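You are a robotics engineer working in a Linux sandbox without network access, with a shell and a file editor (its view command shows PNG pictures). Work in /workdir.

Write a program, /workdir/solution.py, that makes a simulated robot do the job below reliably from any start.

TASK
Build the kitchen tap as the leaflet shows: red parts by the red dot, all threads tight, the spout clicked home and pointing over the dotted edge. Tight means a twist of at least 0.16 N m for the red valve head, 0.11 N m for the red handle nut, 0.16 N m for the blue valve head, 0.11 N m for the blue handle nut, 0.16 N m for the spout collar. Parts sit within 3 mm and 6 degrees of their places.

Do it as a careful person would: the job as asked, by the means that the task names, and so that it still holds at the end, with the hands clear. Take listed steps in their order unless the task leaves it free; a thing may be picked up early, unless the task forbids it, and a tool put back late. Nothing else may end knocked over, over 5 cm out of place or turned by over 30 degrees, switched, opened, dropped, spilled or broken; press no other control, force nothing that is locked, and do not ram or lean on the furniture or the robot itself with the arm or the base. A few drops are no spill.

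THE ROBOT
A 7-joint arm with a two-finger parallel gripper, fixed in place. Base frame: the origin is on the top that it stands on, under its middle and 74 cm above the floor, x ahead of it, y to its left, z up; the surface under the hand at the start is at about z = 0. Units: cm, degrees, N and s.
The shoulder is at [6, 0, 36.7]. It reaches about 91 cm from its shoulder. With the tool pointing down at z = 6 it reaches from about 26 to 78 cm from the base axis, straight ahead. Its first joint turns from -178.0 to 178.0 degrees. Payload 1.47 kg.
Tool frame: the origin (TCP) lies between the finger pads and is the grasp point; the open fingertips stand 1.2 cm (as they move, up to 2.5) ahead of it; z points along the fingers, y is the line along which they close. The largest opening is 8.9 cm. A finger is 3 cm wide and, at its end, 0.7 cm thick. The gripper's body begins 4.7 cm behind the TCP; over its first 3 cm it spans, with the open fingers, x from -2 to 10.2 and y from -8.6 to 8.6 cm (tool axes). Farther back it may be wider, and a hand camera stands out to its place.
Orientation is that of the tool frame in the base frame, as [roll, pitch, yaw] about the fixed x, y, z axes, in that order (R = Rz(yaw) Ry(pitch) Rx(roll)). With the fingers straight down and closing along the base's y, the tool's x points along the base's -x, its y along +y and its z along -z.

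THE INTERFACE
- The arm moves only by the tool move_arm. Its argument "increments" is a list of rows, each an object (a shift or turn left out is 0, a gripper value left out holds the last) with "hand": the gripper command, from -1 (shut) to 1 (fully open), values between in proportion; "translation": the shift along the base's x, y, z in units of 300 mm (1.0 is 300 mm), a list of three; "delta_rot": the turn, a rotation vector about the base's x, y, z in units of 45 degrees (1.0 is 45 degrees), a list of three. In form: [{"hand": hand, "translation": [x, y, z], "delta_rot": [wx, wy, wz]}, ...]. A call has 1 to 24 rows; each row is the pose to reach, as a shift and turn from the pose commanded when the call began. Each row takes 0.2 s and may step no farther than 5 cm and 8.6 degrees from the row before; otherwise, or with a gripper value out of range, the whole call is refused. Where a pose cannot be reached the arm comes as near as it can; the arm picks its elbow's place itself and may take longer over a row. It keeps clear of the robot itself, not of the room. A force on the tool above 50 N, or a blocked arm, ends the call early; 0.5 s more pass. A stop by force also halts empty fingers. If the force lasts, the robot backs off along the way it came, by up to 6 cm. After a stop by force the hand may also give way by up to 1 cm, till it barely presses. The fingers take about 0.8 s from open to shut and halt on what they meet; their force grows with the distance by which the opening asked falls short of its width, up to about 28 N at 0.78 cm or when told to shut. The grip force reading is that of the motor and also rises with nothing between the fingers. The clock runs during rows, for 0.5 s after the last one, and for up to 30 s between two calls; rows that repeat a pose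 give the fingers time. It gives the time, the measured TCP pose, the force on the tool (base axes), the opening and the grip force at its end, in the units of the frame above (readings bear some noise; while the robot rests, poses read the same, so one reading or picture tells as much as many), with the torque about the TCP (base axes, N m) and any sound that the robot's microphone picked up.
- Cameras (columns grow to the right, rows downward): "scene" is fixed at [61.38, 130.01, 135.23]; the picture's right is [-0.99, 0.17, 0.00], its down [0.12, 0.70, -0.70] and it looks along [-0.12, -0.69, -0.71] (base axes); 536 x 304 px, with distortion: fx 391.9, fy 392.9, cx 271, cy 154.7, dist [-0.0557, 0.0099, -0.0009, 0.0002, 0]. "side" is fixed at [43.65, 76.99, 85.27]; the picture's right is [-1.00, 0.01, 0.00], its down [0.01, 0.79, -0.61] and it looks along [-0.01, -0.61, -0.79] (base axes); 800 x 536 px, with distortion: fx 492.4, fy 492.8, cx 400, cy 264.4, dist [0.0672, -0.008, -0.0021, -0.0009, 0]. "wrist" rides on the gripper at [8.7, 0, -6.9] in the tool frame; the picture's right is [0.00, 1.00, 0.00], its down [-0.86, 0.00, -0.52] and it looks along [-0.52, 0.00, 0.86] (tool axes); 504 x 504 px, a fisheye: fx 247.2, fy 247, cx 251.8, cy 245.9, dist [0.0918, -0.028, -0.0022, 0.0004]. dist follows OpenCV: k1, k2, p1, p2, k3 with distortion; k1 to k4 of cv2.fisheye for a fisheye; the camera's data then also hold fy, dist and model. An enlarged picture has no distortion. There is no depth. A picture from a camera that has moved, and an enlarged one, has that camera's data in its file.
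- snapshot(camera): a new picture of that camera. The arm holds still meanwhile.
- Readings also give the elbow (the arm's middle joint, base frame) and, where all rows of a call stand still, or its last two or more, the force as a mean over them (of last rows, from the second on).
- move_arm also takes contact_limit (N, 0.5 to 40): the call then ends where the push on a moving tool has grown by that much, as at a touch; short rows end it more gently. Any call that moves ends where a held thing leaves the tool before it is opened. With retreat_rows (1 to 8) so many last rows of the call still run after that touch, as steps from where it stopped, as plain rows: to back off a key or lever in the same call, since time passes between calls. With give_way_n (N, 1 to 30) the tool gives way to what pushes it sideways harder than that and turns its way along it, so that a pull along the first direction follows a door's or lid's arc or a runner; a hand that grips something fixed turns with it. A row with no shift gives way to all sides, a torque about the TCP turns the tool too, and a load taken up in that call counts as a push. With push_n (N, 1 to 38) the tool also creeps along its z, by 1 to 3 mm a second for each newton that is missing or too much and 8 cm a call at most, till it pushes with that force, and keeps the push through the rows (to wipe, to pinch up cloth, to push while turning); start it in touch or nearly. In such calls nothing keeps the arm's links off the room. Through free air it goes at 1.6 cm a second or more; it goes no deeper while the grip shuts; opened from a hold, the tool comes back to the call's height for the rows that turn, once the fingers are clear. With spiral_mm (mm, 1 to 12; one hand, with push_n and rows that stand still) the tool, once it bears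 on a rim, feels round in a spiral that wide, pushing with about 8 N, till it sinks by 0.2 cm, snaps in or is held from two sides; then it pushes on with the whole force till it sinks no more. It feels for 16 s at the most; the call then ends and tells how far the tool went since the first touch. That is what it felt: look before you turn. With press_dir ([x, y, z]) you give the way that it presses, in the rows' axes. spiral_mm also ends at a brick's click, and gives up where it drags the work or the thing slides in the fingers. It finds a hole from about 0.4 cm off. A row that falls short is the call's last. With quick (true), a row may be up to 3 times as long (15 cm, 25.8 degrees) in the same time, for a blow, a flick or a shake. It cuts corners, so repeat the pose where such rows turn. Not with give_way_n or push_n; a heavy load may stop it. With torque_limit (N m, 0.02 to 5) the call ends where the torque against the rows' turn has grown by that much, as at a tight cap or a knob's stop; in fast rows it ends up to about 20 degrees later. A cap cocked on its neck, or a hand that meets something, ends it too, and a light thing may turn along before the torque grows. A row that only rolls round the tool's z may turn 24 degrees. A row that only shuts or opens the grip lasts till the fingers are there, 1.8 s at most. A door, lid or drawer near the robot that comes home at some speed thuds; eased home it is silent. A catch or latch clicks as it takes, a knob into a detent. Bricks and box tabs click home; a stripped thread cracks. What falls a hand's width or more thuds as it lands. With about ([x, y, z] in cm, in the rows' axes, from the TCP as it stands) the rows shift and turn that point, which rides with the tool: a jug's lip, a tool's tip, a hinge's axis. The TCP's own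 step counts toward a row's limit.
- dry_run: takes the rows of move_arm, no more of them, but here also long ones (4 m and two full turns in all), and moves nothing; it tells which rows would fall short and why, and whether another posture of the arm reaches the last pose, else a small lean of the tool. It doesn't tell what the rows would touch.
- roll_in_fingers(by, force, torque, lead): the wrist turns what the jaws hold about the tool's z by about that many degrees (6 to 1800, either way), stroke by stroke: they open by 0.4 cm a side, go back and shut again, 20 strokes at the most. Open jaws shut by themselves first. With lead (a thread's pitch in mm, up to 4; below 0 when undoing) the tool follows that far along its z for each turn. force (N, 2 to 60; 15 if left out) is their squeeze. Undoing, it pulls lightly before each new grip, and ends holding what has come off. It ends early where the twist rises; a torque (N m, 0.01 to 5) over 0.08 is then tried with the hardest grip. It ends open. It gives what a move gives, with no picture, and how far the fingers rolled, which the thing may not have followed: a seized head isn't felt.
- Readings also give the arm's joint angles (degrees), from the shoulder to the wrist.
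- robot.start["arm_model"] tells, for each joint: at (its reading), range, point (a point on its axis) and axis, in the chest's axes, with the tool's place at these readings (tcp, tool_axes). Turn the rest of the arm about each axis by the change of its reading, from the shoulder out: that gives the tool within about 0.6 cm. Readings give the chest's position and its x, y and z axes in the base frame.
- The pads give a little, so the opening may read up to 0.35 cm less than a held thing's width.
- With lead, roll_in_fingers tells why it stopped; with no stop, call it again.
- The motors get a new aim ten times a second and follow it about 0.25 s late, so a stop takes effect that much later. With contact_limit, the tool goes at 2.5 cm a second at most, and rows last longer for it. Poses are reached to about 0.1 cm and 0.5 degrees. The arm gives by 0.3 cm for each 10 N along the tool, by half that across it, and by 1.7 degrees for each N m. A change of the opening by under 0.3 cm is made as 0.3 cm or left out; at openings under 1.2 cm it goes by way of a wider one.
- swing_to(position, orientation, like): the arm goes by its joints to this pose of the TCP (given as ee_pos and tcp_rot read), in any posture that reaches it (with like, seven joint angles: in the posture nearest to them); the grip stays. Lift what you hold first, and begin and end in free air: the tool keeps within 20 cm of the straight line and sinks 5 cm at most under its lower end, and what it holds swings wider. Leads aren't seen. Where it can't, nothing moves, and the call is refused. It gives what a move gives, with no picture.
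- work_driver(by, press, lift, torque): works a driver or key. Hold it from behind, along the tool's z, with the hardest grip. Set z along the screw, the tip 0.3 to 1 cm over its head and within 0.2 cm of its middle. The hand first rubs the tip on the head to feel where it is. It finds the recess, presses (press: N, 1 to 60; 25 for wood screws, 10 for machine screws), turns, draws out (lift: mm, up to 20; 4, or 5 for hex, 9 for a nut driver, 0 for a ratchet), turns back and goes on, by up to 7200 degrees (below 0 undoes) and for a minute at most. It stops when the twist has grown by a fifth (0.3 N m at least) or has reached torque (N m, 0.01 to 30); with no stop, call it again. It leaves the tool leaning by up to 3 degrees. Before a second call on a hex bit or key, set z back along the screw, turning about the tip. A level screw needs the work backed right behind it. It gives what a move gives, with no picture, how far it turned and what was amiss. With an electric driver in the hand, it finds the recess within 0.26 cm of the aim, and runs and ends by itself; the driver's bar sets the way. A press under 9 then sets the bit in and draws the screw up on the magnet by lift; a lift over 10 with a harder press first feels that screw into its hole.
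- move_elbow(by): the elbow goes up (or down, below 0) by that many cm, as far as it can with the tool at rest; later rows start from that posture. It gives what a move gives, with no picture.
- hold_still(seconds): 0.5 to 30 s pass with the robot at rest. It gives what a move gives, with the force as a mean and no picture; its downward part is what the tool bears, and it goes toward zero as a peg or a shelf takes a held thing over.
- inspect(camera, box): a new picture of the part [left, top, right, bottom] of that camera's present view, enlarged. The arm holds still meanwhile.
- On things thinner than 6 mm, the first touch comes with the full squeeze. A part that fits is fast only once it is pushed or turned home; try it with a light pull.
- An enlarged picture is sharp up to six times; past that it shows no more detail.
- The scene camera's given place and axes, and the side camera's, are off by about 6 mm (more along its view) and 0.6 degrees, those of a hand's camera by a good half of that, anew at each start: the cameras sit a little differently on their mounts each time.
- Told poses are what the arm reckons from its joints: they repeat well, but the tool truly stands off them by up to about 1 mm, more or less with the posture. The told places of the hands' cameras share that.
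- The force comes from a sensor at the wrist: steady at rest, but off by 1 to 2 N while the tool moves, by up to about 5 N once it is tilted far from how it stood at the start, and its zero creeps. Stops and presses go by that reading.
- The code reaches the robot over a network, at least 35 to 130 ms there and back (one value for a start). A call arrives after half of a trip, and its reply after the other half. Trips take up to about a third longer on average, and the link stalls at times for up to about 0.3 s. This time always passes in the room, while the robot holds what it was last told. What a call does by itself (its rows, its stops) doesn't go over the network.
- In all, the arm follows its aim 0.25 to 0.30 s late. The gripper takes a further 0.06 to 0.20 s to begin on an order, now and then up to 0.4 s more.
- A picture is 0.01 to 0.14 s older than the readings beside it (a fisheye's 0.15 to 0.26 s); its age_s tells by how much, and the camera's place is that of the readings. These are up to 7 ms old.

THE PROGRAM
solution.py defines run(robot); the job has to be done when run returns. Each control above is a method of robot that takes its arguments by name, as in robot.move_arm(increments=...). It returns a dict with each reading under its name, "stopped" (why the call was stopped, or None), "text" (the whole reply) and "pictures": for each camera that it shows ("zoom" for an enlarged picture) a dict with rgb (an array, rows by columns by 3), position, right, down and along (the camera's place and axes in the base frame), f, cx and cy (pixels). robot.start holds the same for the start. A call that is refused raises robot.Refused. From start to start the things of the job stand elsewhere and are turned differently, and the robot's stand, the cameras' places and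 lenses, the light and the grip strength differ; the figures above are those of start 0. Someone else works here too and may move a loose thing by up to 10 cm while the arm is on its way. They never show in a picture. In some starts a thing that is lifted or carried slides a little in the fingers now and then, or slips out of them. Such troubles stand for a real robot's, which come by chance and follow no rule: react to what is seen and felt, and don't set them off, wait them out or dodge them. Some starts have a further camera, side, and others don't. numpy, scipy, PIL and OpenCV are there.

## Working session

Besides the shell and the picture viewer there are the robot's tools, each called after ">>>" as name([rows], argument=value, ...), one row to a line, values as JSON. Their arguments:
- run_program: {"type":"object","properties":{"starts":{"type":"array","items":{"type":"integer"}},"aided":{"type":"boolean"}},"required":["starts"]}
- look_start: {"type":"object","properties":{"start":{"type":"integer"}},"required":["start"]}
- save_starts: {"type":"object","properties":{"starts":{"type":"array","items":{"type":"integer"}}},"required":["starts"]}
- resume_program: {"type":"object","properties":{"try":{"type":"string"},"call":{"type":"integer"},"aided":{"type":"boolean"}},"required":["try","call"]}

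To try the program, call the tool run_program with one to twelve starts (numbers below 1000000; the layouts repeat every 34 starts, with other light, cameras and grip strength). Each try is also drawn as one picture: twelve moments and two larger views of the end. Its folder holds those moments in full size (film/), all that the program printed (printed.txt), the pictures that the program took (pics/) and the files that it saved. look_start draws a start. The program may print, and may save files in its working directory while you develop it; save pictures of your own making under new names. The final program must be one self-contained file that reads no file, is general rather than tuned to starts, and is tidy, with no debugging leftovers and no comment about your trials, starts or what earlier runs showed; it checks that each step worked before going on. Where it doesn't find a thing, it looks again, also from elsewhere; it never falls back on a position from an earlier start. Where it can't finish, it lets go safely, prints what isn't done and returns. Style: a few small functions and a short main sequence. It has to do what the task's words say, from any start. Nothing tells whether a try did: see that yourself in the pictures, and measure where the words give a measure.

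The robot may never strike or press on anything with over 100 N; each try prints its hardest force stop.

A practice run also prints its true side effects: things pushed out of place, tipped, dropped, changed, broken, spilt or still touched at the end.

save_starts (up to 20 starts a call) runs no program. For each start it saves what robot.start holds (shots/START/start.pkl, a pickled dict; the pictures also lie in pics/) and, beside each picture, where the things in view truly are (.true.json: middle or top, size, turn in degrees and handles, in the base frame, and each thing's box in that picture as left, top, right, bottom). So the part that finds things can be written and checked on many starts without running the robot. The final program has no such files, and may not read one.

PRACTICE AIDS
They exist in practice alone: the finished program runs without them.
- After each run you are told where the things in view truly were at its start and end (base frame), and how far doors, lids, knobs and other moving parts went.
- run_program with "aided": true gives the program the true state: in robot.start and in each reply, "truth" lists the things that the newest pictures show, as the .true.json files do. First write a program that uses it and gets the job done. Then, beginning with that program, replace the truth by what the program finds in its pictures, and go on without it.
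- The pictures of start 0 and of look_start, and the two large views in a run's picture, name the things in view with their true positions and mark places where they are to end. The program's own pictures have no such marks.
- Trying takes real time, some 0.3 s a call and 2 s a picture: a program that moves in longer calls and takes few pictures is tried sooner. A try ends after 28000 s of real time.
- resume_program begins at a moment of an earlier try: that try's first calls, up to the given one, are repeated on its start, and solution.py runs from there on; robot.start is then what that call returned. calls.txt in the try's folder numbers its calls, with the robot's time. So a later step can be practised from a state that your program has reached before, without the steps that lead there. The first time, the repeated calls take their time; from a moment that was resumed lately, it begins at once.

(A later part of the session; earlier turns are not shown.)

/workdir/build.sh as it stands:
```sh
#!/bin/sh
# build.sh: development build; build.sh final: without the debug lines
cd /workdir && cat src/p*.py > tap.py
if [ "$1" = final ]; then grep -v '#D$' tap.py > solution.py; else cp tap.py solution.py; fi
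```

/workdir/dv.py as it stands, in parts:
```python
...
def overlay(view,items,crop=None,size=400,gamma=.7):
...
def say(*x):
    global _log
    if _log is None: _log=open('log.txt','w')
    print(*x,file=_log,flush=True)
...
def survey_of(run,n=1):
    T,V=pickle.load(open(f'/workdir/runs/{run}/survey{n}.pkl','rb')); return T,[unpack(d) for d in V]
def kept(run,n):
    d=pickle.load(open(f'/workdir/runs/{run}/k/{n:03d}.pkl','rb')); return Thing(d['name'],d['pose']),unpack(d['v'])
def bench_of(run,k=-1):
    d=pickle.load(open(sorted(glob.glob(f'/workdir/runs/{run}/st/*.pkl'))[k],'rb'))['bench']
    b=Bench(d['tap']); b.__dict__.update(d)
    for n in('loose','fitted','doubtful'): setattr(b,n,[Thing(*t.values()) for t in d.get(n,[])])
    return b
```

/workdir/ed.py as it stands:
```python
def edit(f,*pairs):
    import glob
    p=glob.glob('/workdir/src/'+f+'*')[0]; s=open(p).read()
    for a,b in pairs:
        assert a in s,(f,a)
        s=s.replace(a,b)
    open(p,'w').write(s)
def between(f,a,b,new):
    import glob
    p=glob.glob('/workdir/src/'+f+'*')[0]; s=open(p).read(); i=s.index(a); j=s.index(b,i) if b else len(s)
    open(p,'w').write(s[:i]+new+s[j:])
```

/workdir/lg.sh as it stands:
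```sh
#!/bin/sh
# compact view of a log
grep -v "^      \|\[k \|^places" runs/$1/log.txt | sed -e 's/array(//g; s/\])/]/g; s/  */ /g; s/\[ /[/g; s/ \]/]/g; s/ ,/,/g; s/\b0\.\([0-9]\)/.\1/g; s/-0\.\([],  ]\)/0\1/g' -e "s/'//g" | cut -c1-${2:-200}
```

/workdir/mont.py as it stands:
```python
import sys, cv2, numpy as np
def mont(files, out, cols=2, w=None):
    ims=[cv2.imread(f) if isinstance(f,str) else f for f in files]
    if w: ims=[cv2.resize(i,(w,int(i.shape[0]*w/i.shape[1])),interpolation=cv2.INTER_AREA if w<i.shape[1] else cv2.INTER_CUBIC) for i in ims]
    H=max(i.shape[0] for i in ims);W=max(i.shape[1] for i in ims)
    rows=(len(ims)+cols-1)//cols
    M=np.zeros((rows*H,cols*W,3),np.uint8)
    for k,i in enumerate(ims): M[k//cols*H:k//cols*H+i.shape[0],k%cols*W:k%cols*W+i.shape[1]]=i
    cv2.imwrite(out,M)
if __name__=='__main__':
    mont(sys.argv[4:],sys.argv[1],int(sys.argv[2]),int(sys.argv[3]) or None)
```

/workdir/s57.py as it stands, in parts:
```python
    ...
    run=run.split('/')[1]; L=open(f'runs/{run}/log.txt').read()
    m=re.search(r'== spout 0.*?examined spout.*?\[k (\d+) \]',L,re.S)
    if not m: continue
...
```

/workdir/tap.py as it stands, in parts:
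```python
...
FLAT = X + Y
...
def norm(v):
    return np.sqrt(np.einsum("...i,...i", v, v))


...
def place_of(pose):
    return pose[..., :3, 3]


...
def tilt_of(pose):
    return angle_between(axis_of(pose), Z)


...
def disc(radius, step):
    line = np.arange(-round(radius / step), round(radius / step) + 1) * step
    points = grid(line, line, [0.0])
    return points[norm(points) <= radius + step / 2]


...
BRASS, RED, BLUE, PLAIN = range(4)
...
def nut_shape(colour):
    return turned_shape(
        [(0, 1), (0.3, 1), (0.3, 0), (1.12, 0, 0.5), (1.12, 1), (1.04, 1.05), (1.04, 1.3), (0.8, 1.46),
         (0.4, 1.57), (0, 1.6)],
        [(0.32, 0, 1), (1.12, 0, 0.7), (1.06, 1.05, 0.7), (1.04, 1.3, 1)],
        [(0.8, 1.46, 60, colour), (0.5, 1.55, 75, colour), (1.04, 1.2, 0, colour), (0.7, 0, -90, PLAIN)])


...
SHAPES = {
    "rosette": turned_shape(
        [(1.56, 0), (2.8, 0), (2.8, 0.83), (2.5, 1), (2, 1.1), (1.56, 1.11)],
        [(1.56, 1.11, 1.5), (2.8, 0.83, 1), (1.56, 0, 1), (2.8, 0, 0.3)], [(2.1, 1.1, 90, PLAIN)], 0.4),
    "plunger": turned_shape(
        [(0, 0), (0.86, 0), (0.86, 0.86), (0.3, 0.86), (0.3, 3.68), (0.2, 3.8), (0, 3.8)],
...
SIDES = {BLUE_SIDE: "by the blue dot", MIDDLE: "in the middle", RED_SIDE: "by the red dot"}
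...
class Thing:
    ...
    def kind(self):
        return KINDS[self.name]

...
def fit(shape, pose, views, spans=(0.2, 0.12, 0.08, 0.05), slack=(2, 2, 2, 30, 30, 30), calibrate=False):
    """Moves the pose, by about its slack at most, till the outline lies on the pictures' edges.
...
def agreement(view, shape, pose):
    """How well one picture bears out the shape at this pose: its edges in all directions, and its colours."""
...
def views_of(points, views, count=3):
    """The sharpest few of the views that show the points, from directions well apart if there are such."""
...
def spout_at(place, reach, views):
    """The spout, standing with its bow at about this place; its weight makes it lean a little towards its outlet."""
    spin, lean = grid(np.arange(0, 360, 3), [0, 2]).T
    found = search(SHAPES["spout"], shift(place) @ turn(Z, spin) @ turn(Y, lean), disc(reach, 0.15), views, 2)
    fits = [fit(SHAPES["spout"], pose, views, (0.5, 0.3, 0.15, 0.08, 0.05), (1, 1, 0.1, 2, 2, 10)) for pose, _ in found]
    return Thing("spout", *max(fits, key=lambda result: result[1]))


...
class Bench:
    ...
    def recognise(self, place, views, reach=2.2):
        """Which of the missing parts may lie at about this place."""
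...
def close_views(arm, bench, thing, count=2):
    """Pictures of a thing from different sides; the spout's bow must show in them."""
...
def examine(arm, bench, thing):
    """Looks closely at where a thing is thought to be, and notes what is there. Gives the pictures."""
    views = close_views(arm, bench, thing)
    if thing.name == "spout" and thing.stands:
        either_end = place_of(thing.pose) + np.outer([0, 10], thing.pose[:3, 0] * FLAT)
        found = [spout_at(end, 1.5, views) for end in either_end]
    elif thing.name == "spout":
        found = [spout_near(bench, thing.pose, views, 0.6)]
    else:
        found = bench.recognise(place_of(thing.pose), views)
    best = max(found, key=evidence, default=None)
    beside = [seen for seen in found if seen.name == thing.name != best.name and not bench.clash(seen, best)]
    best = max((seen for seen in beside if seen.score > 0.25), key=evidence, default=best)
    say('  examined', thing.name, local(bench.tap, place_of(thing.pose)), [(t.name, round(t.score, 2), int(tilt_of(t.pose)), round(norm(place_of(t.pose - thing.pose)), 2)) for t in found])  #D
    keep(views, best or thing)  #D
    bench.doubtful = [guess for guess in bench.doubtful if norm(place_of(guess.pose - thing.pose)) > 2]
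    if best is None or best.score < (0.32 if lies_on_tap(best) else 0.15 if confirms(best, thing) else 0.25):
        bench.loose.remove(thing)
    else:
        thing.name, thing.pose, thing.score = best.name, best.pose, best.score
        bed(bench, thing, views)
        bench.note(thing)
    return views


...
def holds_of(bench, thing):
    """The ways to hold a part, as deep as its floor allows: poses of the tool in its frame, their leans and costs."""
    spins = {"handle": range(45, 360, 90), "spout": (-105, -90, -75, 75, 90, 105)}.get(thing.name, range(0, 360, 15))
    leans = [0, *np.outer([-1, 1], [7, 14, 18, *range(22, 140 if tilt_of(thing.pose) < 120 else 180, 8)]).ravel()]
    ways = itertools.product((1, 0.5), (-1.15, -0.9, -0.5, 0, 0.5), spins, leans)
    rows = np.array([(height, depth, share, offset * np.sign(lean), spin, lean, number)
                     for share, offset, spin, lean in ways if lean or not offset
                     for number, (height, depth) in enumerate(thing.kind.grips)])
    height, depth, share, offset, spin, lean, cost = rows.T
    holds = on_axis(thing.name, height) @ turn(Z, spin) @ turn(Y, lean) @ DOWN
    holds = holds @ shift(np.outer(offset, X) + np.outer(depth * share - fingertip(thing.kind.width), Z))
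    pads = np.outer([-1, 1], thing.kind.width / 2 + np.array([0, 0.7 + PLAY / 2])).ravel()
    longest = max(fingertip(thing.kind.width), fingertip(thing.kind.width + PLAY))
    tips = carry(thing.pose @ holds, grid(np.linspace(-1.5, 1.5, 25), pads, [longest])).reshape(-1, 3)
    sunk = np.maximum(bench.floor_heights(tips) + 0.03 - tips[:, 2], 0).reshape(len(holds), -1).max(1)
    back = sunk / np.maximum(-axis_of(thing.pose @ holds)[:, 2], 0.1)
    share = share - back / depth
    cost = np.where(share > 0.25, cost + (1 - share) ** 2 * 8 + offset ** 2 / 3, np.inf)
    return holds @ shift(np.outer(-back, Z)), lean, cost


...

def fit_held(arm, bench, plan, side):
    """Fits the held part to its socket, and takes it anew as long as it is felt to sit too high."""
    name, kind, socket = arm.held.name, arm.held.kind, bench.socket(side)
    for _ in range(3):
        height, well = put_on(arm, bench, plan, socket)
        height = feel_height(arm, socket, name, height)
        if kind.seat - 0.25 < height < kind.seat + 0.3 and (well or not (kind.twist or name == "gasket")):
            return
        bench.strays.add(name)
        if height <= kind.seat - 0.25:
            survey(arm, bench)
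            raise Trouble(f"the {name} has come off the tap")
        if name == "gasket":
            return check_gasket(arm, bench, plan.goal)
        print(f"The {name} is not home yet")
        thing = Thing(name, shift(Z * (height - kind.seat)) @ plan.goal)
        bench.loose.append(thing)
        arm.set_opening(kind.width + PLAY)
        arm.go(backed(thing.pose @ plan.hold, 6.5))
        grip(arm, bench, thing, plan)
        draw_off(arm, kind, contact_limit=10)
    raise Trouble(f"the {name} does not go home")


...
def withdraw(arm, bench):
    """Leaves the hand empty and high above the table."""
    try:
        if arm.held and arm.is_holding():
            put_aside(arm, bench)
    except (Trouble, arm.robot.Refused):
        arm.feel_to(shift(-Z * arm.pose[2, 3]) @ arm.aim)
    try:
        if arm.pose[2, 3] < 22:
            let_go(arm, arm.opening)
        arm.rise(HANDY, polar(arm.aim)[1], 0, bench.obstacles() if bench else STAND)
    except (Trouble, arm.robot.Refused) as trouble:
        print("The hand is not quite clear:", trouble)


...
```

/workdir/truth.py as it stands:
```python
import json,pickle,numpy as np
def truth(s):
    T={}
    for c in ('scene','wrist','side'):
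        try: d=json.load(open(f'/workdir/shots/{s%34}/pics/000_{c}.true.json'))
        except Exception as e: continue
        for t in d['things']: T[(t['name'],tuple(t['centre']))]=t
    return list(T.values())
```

```bash
cd /workdir; cat > e1.py <<'E'
from ed import *
edit('p7',('''    ways = itertools.product((1, 0.5), (-1.15, -0.9, -0.5, 0, 0.5), spins, leans)
''','''    offsets = (-1.15, -0.9, -0.5, 0, 0.5) + (0.9, 1.15) * (thing.name == "plunger" and not thing.stands)
    ways = itertools.product((1, 0.5), offsets, spins, leans)
'''))
edit('p2',('''        [(0.8, 1.46, 60, colour), (0.5, 1.55, 75, colour), (1.04, 1.2, 0, colour), (0.7, 0, -90, PLAIN)])''',
'''        [(0.8, 1.46, 60, colour), (0.5, 1.55, 75, colour), (1.04, 1.2, 25, colour), (0.7, 0, -90, PLAIN),
         (0.08, 0, -90, colour)])'''))
E
./py e1.py; ./build.sh; sed -i 's/^run=.036_start243.*$//; /^b.fitted=\[\]/,/direct/d' s72.py; ./py s72.py; cd runs/036_start247/k; ../../../py ../../../mont.py /workdir/t.png 4 380 143.jpg 144.jpg 145.jpg 146.jpg 148.jpg 149.jpg 151.jpg 152.jpg
```

```text
---- 21 [ -4.59 -11.62   0.63] 67.82605479941458
leans (array([-134., -126., -118., -110., -102.,  -94.,  -86.,  -78.,  -70.,   70.,   78.,   86.,   94.,  102.,  110.,  118.,  126.]), array([ 2,  2,  4, 10, 28, 10,  4,  4,  2,  2,  4,  4, 10, 28, 10,  4,  2]))
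plans 192
12.48 [ 45.86  34.97   2.99 -29.36  11.65  66.74] [ 57.42  75.49   3.81 -45.58 -44.8  -45.49] 6.088252294831848
12.48 [ 45.86  34.97   2.99 -29.36  11.65  66.74] [ 57.42  75.49   3.81 -45.58 -44.8  -45.49] 6.088252294831848
12.77 [ 45.86  34.97   2.99 -29.36  11.65  66.74] [ 63.24  76.85   3.81 -46.63 -43.71 -46.85] 6.088252294831848
12.48 [ 45.86  34.97   2.99 -29.36  11.65  66.74] [ 57.42  75.49   3.81 -45.58 -44.8  -45.49] 6.088252294831848
12.48 [ 45.86  34.97   2.99 -29.36  11.65  66.74] [ 57.42  75.49   3.81 -45.58 -44.8  -45.49] 6.088252294831848
12.77 [ 45.86  34.97   2.99 -29.36  11.65  66.74] [ 63.24  76.85   3.81 -46.63 -43.71 -46.85] 6.088252294831848
---- 25 [-21.    -2.6    1.85] -63.002936718926875
leans (array([-134., -126., -118., -110., -102.,  -94.,  -86.,  -78.,  -70.,  -62.,   62.,   70.,   78.,   86.,   94.,  102.,  110.,  118.,  126.]), array([ 2,  4,  8, 12, 28, 14,  8,  4,  2,  2,  2,  2,  4,  8, 14, 28, 12,  8,  4]))
plans 180
10.98 [ 30.72  15.43   4.12  34.81  19.44 -61.04] [ 30.61  13.61   4.13  53.64  15.77 106.39] 6.088252294831728
10.98 [ 30.72  15.43   4.12  34.81  19.44 -61.04] [ 30.61  13.61   4.13  53.64  15.77 106.39] 6.088252294831728
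11.08 [ 30.72  15.43   4.12  34.81  19.44 -61.04] [ 30.64  13.45   3.8   59.43  17.66 106.55] 0.00011459665254114654
10.98 [ 30.72  15.43   4.12  34.81  19.44 -61.04] [ 30.61  13.61   4.13  53.64  15.77 106.39] 6.088252294831728
10.98 [ 30.72  15.43   4.12  34.81  19.44 -61.04] [ 30.61  13.61   4.13  53.64  15.77 106.39] 6.088252294831728
11.08 [ 30.72  15.43   4.12  34.81  19.44 -61.04] [ 30.64  13.45   3.8   59.43  17.66 106.55] 0.00011459665254114654
---- 29 [4.9  3.84 5.27] -10.651076259862755
leans (array([-134., -118., -110., -102.,  -94.,  -86.,  -78.,  -70.,  -62.]), array([ 4,  2, 10, 16, 16, 10,  6,  6,  4]))
plans 174
9.02 [ 42.63  57.08   7.42   7.82  40.58 -10.27] [ 57.46  75.45   3.75 -44.18 -43.5  -45.45] 0.00011459665254114654
9.28 [ 42.63  57.08   7.42   7.82  40.58 -10.27] [ 57.95  75.82   3.75 -54.13 -30.23 -60.82] 0.00011459665254114654
9.33 [ 42.63  57.08   7.42   7.82  40.58 -10.27] [ 63.28  76.82   3.75 -45.21 -42.43 -46.82] 0.00011459665254114654
9.02 [ 42.63  57.08   7.42   7.82  40.58 -10.27] [ 57.46  75.45   3.75 -44.18 -43.5  -45.45] 0.00011459665254114654
9.28 [ 42.63  57.08   7.42   7.82  40.58 -10.27] [ 57.95  75.82   3.75 -54.13 -30.23 -60.82] 0.00011459665254114654
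9.33 [ 42.63  57.08   7.42   7.82  40.58 -10.27] [ 63.28  76.82   3.75 -45.21 -42.43 -46.82] 0.00011459665254114654
---- 33 [26.99  9.81  1.83] 75.88561306648236
leans (array([-134., -126., -118., -110., -102.,  -94.,  -86.,  -78.,  -70.,  -62.,  -54.,   46.,   54.,   62.,   70.,   78.,   86.,   94.,  102.,  110.,  118.,  126.]), array([ 2,  4,  4, 12, 28, 12,  6,  4,  2,  2,  2,  2,  2,  2,  2,  4,  6, 12, 28, 12,  4,  2]))
plans 186
10.09 [ 59.63  75.11   4.12 -38.35  10.43  74.75] [ 57.37  75.53   3.81 -44.25 -43.43 -45.53] 0.00011459665254114654
10.09 [ 59.63  75.11   4.12 -38.35  10.43  74.75] [ 57.37  75.53   3.81 -44.25 -43.43 -45.53] 0.00011459665254114654
10.24 [ 59.63  75.11   4.12 -38.35  10.43  74.75] [ 57.05  74.97   4.15 -27.93 -48.43 -29.97] 6.088252294831728
10.09 [ 59.63  75.11   4.12 -38.35  10.43  74.75] [ 57.37  75.53   3.81 -44.25 -43.43 -45.53] 0.00011459665254114654
10.09 [ 59.63  75.11   4.12 -38.35  10.43  74.75] [ 57.37  75.53   3.81 -44.25 -43.43 -45.53] 0.00011459665254114654
10.24 [ 59.63  75.11   4.12 -38.35  10.43  74.75] [ 57.05  74.97   4.15 -27.93 -48.43 -29.97] 6.088252294831728
---- 37 [26.38 -2.1   1.88] -183.60956363804567
leans (array([ 54.,  62.,  70.,  78.,  86.,  94., 102., 110., 118., 126.]), array([ 2,  2,  4,  6,  8, 18, 28, 14,  8,  2]))
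plans 189
10.13 [ 61.63  63.45   4.04  -3.   -47.16  -3.71] [ 59.73  75.94   4.45 -46.07  13.16  74.06] 6.088252294831728
10.13 [ 61.63  63.45   4.04  -3.   -47.16  -3.71] [ 59.73  75.94   4.45 -46.07  13.16  74.06] 6.088252294831728
10.21 [ 61.63  63.45   4.04  -3.   -47.16  -3.71] [ 59.14  76.02   4.45 -47.9    0.86  88.98] 6.088252294831728
10.13 [ 61.63  63.45   4.04  -3.   -47.16  -3.71] [ 59.73  75.94   4.45 -46.07  13.16  74.06] 6.088252294831728
10.13 [ 61.63  63.45   4.04  -3.   -47.16  -3.71] [ 59.73  75.94   4.45 -46.07  13.16  74.06] 6.088252294831728
10.21 [ 61.63  63.45   4.04  -3.   -47.16  -3.71] [ 59.14  76.02   4.45 -47.9    0.86  88.98] 6.088252294831728
python3.13: can't open file '/workdir/../../../mont.py': [Errno 2] No such file or directory
```

View /workdir/t.png

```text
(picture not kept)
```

```bash
cd /workdir; cat > s74.py <<'E'
from dv import *
run='036_start252'; b=bench_of(run); p=np.array([16.6,-11.8,.8])
for k in range(3,8):
    T,V=survey_of(run,k); near=views_of(p+disc(2.5,2.5),V)
    b.strays={'blue nut'}
    print(k,[(t.name,round(t.score,2),int(tilt_of(t.pose))) for t in b.recognise(p*FLAT,near)])
n=len(glob.glob(f'runs/{run}/k/*.pkl')); K=[kept(run,k) for k in range(n)]
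for k,(t,v) in enumerate(K):
    if 'nut' in t.name and (norm(place_of(t.pose)-p)<1 or tilt_of(t.pose)<3): print(k,t.name,int(tilt_of(t.pose)),[round(agreement(v,SHAPES[x],t.pose),2) for x in('blue nut','red nut')])
E
./py s74.py
```

```text
3 [('blue nut', 0.58, 177), ('blue nut', 0.58, 177), ('red nut', 0.32, 177)]
4 [('blue nut', 0.61, 177), ('blue nut', 0.61, 177), ('red nut', 0.18, 177)]
5 [('blue nut', 0.64, 177), ('blue nut', 0.64, 177), ('red nut', 0.19, 177)]
6 [('blue nut', 0.6, 176), ('blue nut', 0.6, 176), ('red nut', 0.3, 176)]
7 [('blue nut', 0.59, 177), ('blue nut', 0.59, 177), ('red nut', 0.18, 177)]
80 blue nut 0 [0.37, 0.11]
81 blue nut 0 [0.46, 0.15]
82 blue nut 0 [0.36, 0.11]
87 red nut 178 [0.56, 0.17]
88 red nut 178 [0.45, 0.13]
107 red nut 179 [0.67, 0.2]
108 red nut 179 [0.47, 0.14]
```

```bash
cd /workdir; d=runs/036_start247/k; ./py mont.py t.png 4 380 $d/143.jpg $d/144.jpg $d/145.jpg $d/146.jpg $d/148.jpg $d/149.jpg $d/151.jpg $d/152.jpg
```

```text
(no output)
```

View /workdir/t.png

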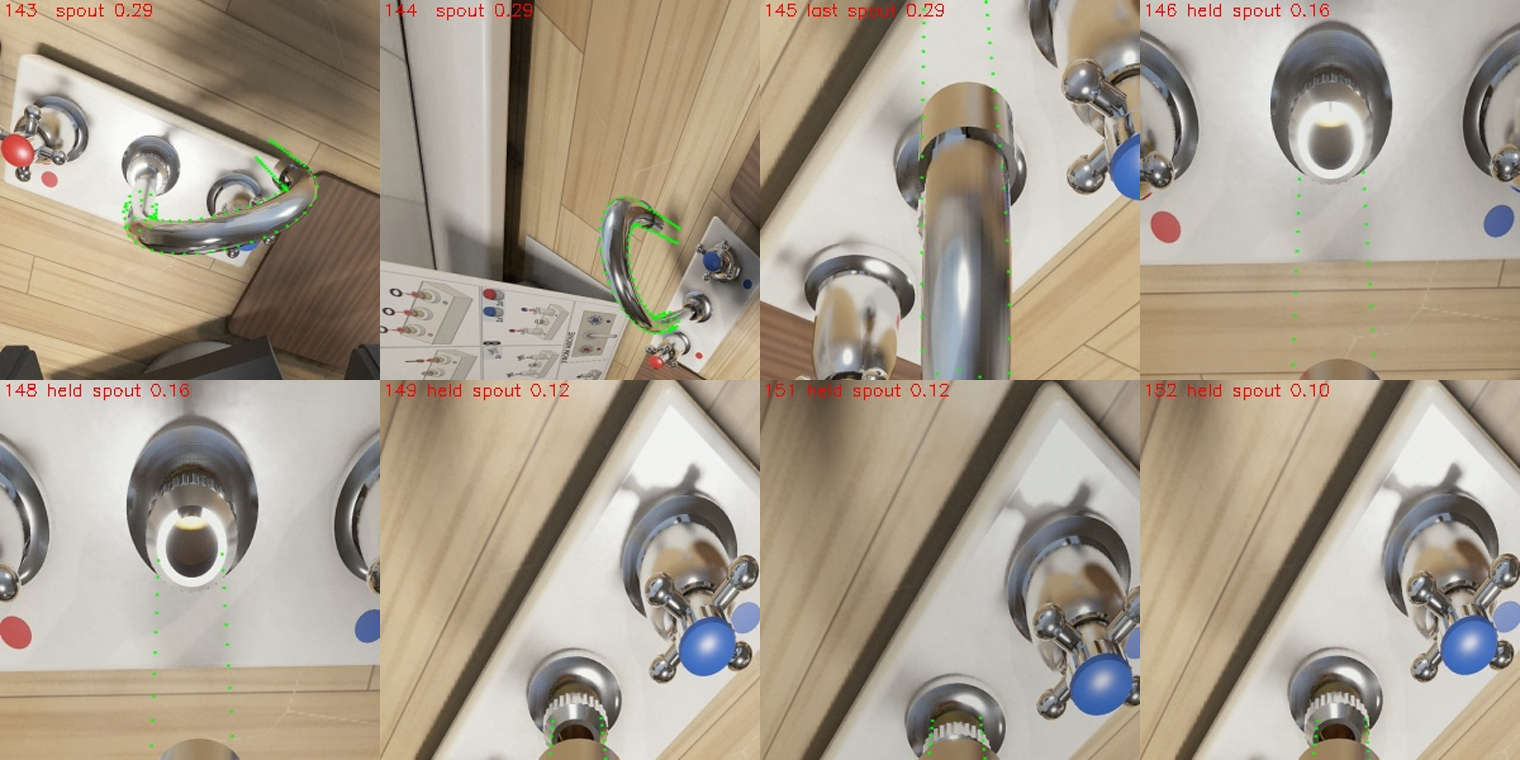

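```bash
cd /workdir; for d in runs/03[3-6]_*; do ./lg.sh ${d#runs/} 130 | grep -A1 "examined spout" | grep -v "^--\|^== \|swing\|TROUBLE\|dry" | sed -e 's/examined spout//; s/hold.*//; s/(spout, //g' | tr '\n' ' ' | sed "s|^|${d#runs/} |; s/$/\n/" | cut -c1-330; done | grep -v "^$" | tail -42; sed -n '/^def spout_shape/,/^def /p' src/p2*
```

```text
034_start102   [-38.44 -1.09 14.68] [.49, 1, .04), .25, 2, 10.0)] 
034_start106   [-38.4 -1.1 14.65] [.5, 1, .08), .3, 2, 10.05)] 
034_start113   [-38.49 -1.2 14.65] [.43, 1, .11), .25, 2, 10.04)] 
034_start114   [-38.36 -1.21 14.63] [.49, 2, .11), .28, 2, 10.07)] 
034_start120   [-38.36 -1.11 14.62] [.52, 2, .07), .37, 1, 10.05)] 
034_start127   [-38.41 -1.15 14.71] [.49, 1, .05), .28, 1, 9.98)] 
034_start128   [-38.4 -1.11 14.6] [.5, 2, .12), .34, 2, 10.01)] 
034_start129   [-38.28 -1.1 14.85] [.45, 1, .22), .3, 2, 9.98)] 
034_start156   [-38.56 -1.22 14.62] [.39, 2, .15), .24, 0, 10.01)] 
034_start186   [-38.71 -.99 14.47] [.5, 2, .41), .26, 2, 9.82)] 
035_start206   [-38.41 -1.19 14.65] [.45, 1, .02), .26, 3, 9.94)]   [-38.39 -1.18 14.63] [.53, 2, .26), .37, 2, 10.0)]  last look [33.34 -23.63 14.67] moved [.01 .03 0.] .1 .1  
035_start208   [-38.35 -1.14 14.8] [.51, 1, .14), .3, 2, 9.89)]   [-38.33 -1.23 14.69] [.51, 1, .03), .31, 3, 10.01)]  last look [33.43 -18.32 14.67] moved [0 -.05 0] .11 .11  
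035_start211   [-38.34 -1.23 14.59] [.41, 2, .1), .21, 1, 9.96)]   [-38.34 -1.2 14.68] [.38, 1, .03), .25, 2, 9.91)]  last look [14.12 -33.08 14.65] moved [0 .01 -.01] .09 .1  
035_start215   [-38.58 8.54 14.35] [.27, 0, .34), .46, 1, 9.72)]   [-38.47 -1.17 14.71] [.49, 1, .1), .32, 1, 9.96)]  last look [33.21 -68.56 14.63] moved [0. -.01 -.03] .3 .24    [-38.6 -1.11 14.79] [.47, 3, .2), .25, 1, 10.12)]  last look [33.26 -68.74 14.7] moved [-.01 0 -.01] .01 .02  
035_start216   [-38.45 -.98 14.57] [.47, 2, .09), .33, 1, 10.0)]   [-38.49 -1. 14.65] [.45, 2, .04), .34, 2, 9.97)]  last look [33.31 -8.43 14.65] moved [-.01 .03 0] .08 .04  
035_start220   [-38.61 -.77 14.65] [.4, 2, .36), .22, 1, 9.73)]   [-38.4 -1.01 14.82] [.41, 1, .21), .28, 2, 9.92)]  last look [33.13 -68.63 14.71] moved [-.03 -.04 -.02] .14 .28  
035_start224   [-38.4 -1.19 14.6] [.49, 1, .09), .3, 3, 10.03)]   [-38.39 -1.17 14.51] [.48, 2, .2), .31, 1, 10.06)]  last look [33.31 -68.52 14.68] moved [-.01 -.08 -.01] .28 .25  
035_start229   [-38.36 -1.09 14.67] [.48, 1, .04), .32, 1, 9.98)]   [-38.37 -1.11 14.63] [.46, 1, .04), .29, 2, 9.99)]  last look [14.19 -33.01 14.65] moved [0 0. -.01] .1 .1  
035_start231   [-38.03 -1.15 14.78] [.41, 1, .33), .3, 2, 9.99)]   [-38.32 -1.1 14.64] [.48, 1, .04), .32, 2, 10.01)]  last look [24.71 -22.45 14.62] moved [-.03 -.02 -.02] .02 .03  
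036_start238   [-38.33 -1.17 14.59] [.52, 1, .11), .3, 2, 10.03)] 
036_start239   [-38.38 -1.21 14.6] [.48, 1, .03), .28, 1, 10.01)]   [-38.4 -1.21 14.63] [.47, 2, .04), .31, 3, 10.02)]  last look [33.36 -18.35 14.62] moved [0. .02 .01] .1 .11  
036_start241   [-41.04 -.9 14.64] [.39, 1, .18), .22, 1, 10.11)]   [-41.17 -.81 14.73] [.46, 1, .15), .26, 3, 10.0)]  last look [8.24 -38.35 14.68] moved [.04 .01 .01] .04 .1  
036_start243   [-38.31 -1.27 14.76] [.45, 2, .12), .28, 3, 9.87)] 
036_start244   [-38.39 -1.15 14.69] [.5, 1, .03), .3, 3, 9.95)]   [-38.39 -1.17 14.67] [.48, 1, .02), .3, 2, 9.98)]  last look [33.41 -18.43 14.63] moved [-.01 -.03 -.05] .04 .04  
036_start247   [-38.36 -1.16 14.71] [.46, 1, .07), .28, 2, 10.0)]   [-38.42 -1.13 14.71] [.51, 2, .11), .26, 2, 10.02)]  last look [10.55 -36.7 14.64] moved [-.01 -.01 -.01] .04 .04    [-11.87 2.22 6.09] [.35, 82, .6)]   [-11.7 2.07 5.54] [.38, 81, .41)]  last look [27.03 -15.37 5.89] moved [0 -.01 .01] .51 .59    [33.61 10.32 2
036_start248   [-41.74 -.76 14.68] [.46, 2, .03), .33, 1, 10.01)] 
036_start251   [-38.4 -1.15 14.57] [.39, 1, .16), .29, 2, 10.05)] 
036_start252   [-38.38 -1.15 14.67] [.49, 2, .05), .28, 2, 9.97)] 
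036_start256   [-38.36 -1.17 14.66] [.55, 1, .04), .37, 1, 9.99)]   [-38.35 -1.19 14.63] [.48, 2, .14), .34, 2, 10.08)]  last look [33.22 -8.52 14.63] moved [-.01 .01 -.01] .1 .1    [-15.59 .6 4.61] [.44, 72, .13)]   [-15.61 .49 4.56] [.38, 73, .12)]   [0. 0. 19.35] [.33, 1, .71), .28, 2, 10.61)]  last look [32.23 30.59 19.46] m
036_start264   [-38.35 -1.22 14.63] [.46, 2, .17), .28, 2, 10.07)]   [-38.37 -1.17 14.79] [.46, 2, .3), .33, 3, 9.98)]  last look [33.29 -8.64 14.72] moved [0. 0. -.03] .09 .11    [39.81 17.47 14.64] [.12, 1, 1.6), .11, 2, 11.53)] spout .12   [-34.1 8.51 3.77] [.35, 103, .35)]   [-34.33 8.51 3.51] [.42, 103, .04)]  last look [23
036_start268   [-38.36 -1.15 14.62] [.48, 2, .12), .3, 1, 10.07)] 
def spout_shape(lowest, bow=True):
    """The spout's frame lies where its stem begins to bend, with x towards the outlet."""
    shape = Shape(0.25, not bow)
    shape.foot = -13.5
    shape.add_wall(np.eye(4), [(0.85, lowest), (0.85, 0)])
    for height in LOWER_SEAL + np.array([-0.13, 0.13, 0.47, 0.73]) if lowest < LOWER_SEAL else ():
        shape.add_rim(shift(Z * height), 0.85, 0.5)
    if not bow:
        return shape
    for angle in np.arange(3.75, 180, 7.5):
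        shape.add_wall(spout_bend(angle), [(0.85, -0.33), (0.85, 0.33)])
    shape.add_wall(shift(X * 10), [(1.03, -2.4), (1.03, -0.6)])
    for height in (-2.4, -0.6):
        shape.add_rim(shift([10, 0, height]), 1.03, 0.4)
    return shape


SPOUT_MARKS = np.array([(0, 0, -3), (0, 0, -12), (5, 0, 5), (10, 0, -1)])
SOCKET_PITCH, DECK, SHOULDER, MOUTH = 9.0, 4.5, 7.1, 8.2
BOARD = np.array([13, 12, 1.2])
LEAFLET_LEAN = turn(X, 29)
DOT = np.array([9.1, 5.08, DECK])


def rectangle(half_x, half_y, corner=0.0):
```

```bash
cd /workdir; cat > e1.py <<'E'
from ed import *
edit('p6',('''        either_end = place_of(thing.pose) + np.outer([0, 10], thing.pose[:3, 0] * FLAT)
        found = [spout_at(end, 1.5, views) for end in either_end]
''','''        ends = [0] if norm(place_of(thing.pose - bench.tap)[:2]) < 3 else [0, 10]  # stem and outlet look alike
        found = [spout_at(place_of(thing.pose) + thing.pose[:3, 0] * FLAT * end, 1.5, views) for end in ends]
'''))
edit('p8',('''        if arm.pose[2, 3] < 22:
''','''        if arm.held or arm.pose[2, 3] < 22:
'''),('''def fit_held(arm, bench, plan, side):
''','''def shows_rosette(arm, bench, seat):
    """Whether close pictures show a rosette on its seat; one that lies beside the socket may feel the same."""
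    views = close_views(arm, bench, Thing("rosette", seat))
    score = fit(SHAPES["rosette"], seat, views, (0.15, 0.08, 0.05), (0.2, 0.2, 0.1, 1, 1, 1))[1]
    say('  rosette shows', score)  #D
    return score > 0.19


def fit_held(arm, bench, plan, side):
'''),('''        if kind.seat - 0.25 < height < kind.seat + 0.3 and (well or not (kind.twist or name == "gasket")):
            return
        bench.strays.add(name)
        if height <= kind.seat - 0.25:
''','''        low = height < kind.seat + 0.3
        gone = height < kind.seat - 0.25 or (
            name == "rosette" and low and not well and not shows_rosette(arm, bench, plan.goal))
        if low and not gone and (well or not (kind.twist or name == "gasket")):
            return
        bench.strays.add(name)
        if gone:
'''))
E
./py e1.py; ./build.sh; cat > s75.py <<'E'
from dv import *
A,B=[],[]
for d in sorted(glob.glob('runs/03[56]_*')):
    run=d[5:]; b=bench_of(run)
    for k in (1,2):
        try: T,V=survey_of(run,k)
        except FileNotFoundError: continue
        s=[]
        for side in SIDES:
            seat=b.seat('rosette',side); near=views_of(place_of(seat)+disc(3,3),V,2)
            s.append(round(fit(SHAPES['rosette'],seat,near,(0.15,0.08,0.05),(.2,.2,.1,1,1,1))[1],2) if near else None)
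        (A if k==1 else B).append([float(x) for x in s])
print('bare',A);print('later',B)
run='036_start248'; p=np.array([43,33.3,2.1]); n=len(glob.glob(f'runs/{run}/k/*.pkl')); ims=[]
for k in range(n):
    t,v=kept(run,k)
    if norm(place_of(t.pose)-p)<2.5: ims.append(overlay(v,[(t.name,t.pose)],None,300))
ims+=[ims[0]*0]*10
cv2.imwrite('t.png',np.vstack([np.hstack(ims[:5]),np.hstack(ims[5:10])]))
E
./py s75.py
```

```text
bare [[0.12, 0.06, 0.09], [0.07, 0.12, 0.07], [0.13, 0.07, 0.09], [0.06, 0.12, 0.06], [0.09, 0.13, 0.07], [0.07, 0.08, 0.05], [0.08, 0.08, 0.06], [0.11, 0.09, 0.08], [0.08, 0.1, 0.08], [0.07, 0.09, 0.07], [0.07, 0.09, 0.07], [0.09, 0.05, 0.06], [0.07, 0.06, 0.08], [0.09, 0.12, 0.07], [0.11, 0.1, 0.07], [0.09, 0.11, 0.09], [0.07, 0.1, 0.06], [0.07, 0.08, 0.07], [0.08, 0.13, 0.06], [0.09, 0.12, 0.06], [0.08, 0.11, 0.08]]
later [[0.29, 0.29, 0.37], [0.37, 0.35, 0.36], [0.32, 0.3, 0.27], [0.26, 0.29, 0.39], [0.41, 0.05, 0.05], [0.08, 0.14, 0.09], [0.05, 0.11, 0.07], [0.35, 0.29, 0.24], [0.35, 0.1, 0.28], [0.3, 0.43, 0.05], [0.41, 0.41, 0.28], [0.34, 0.32, 0.35], [0.36, 0.07, 0.04], [0.41, 0.35, 0.4], [0.29, 0.41, 0.06], [0.28, 0.1, 0.05], [0.38, 0.38, 0.37]]
```

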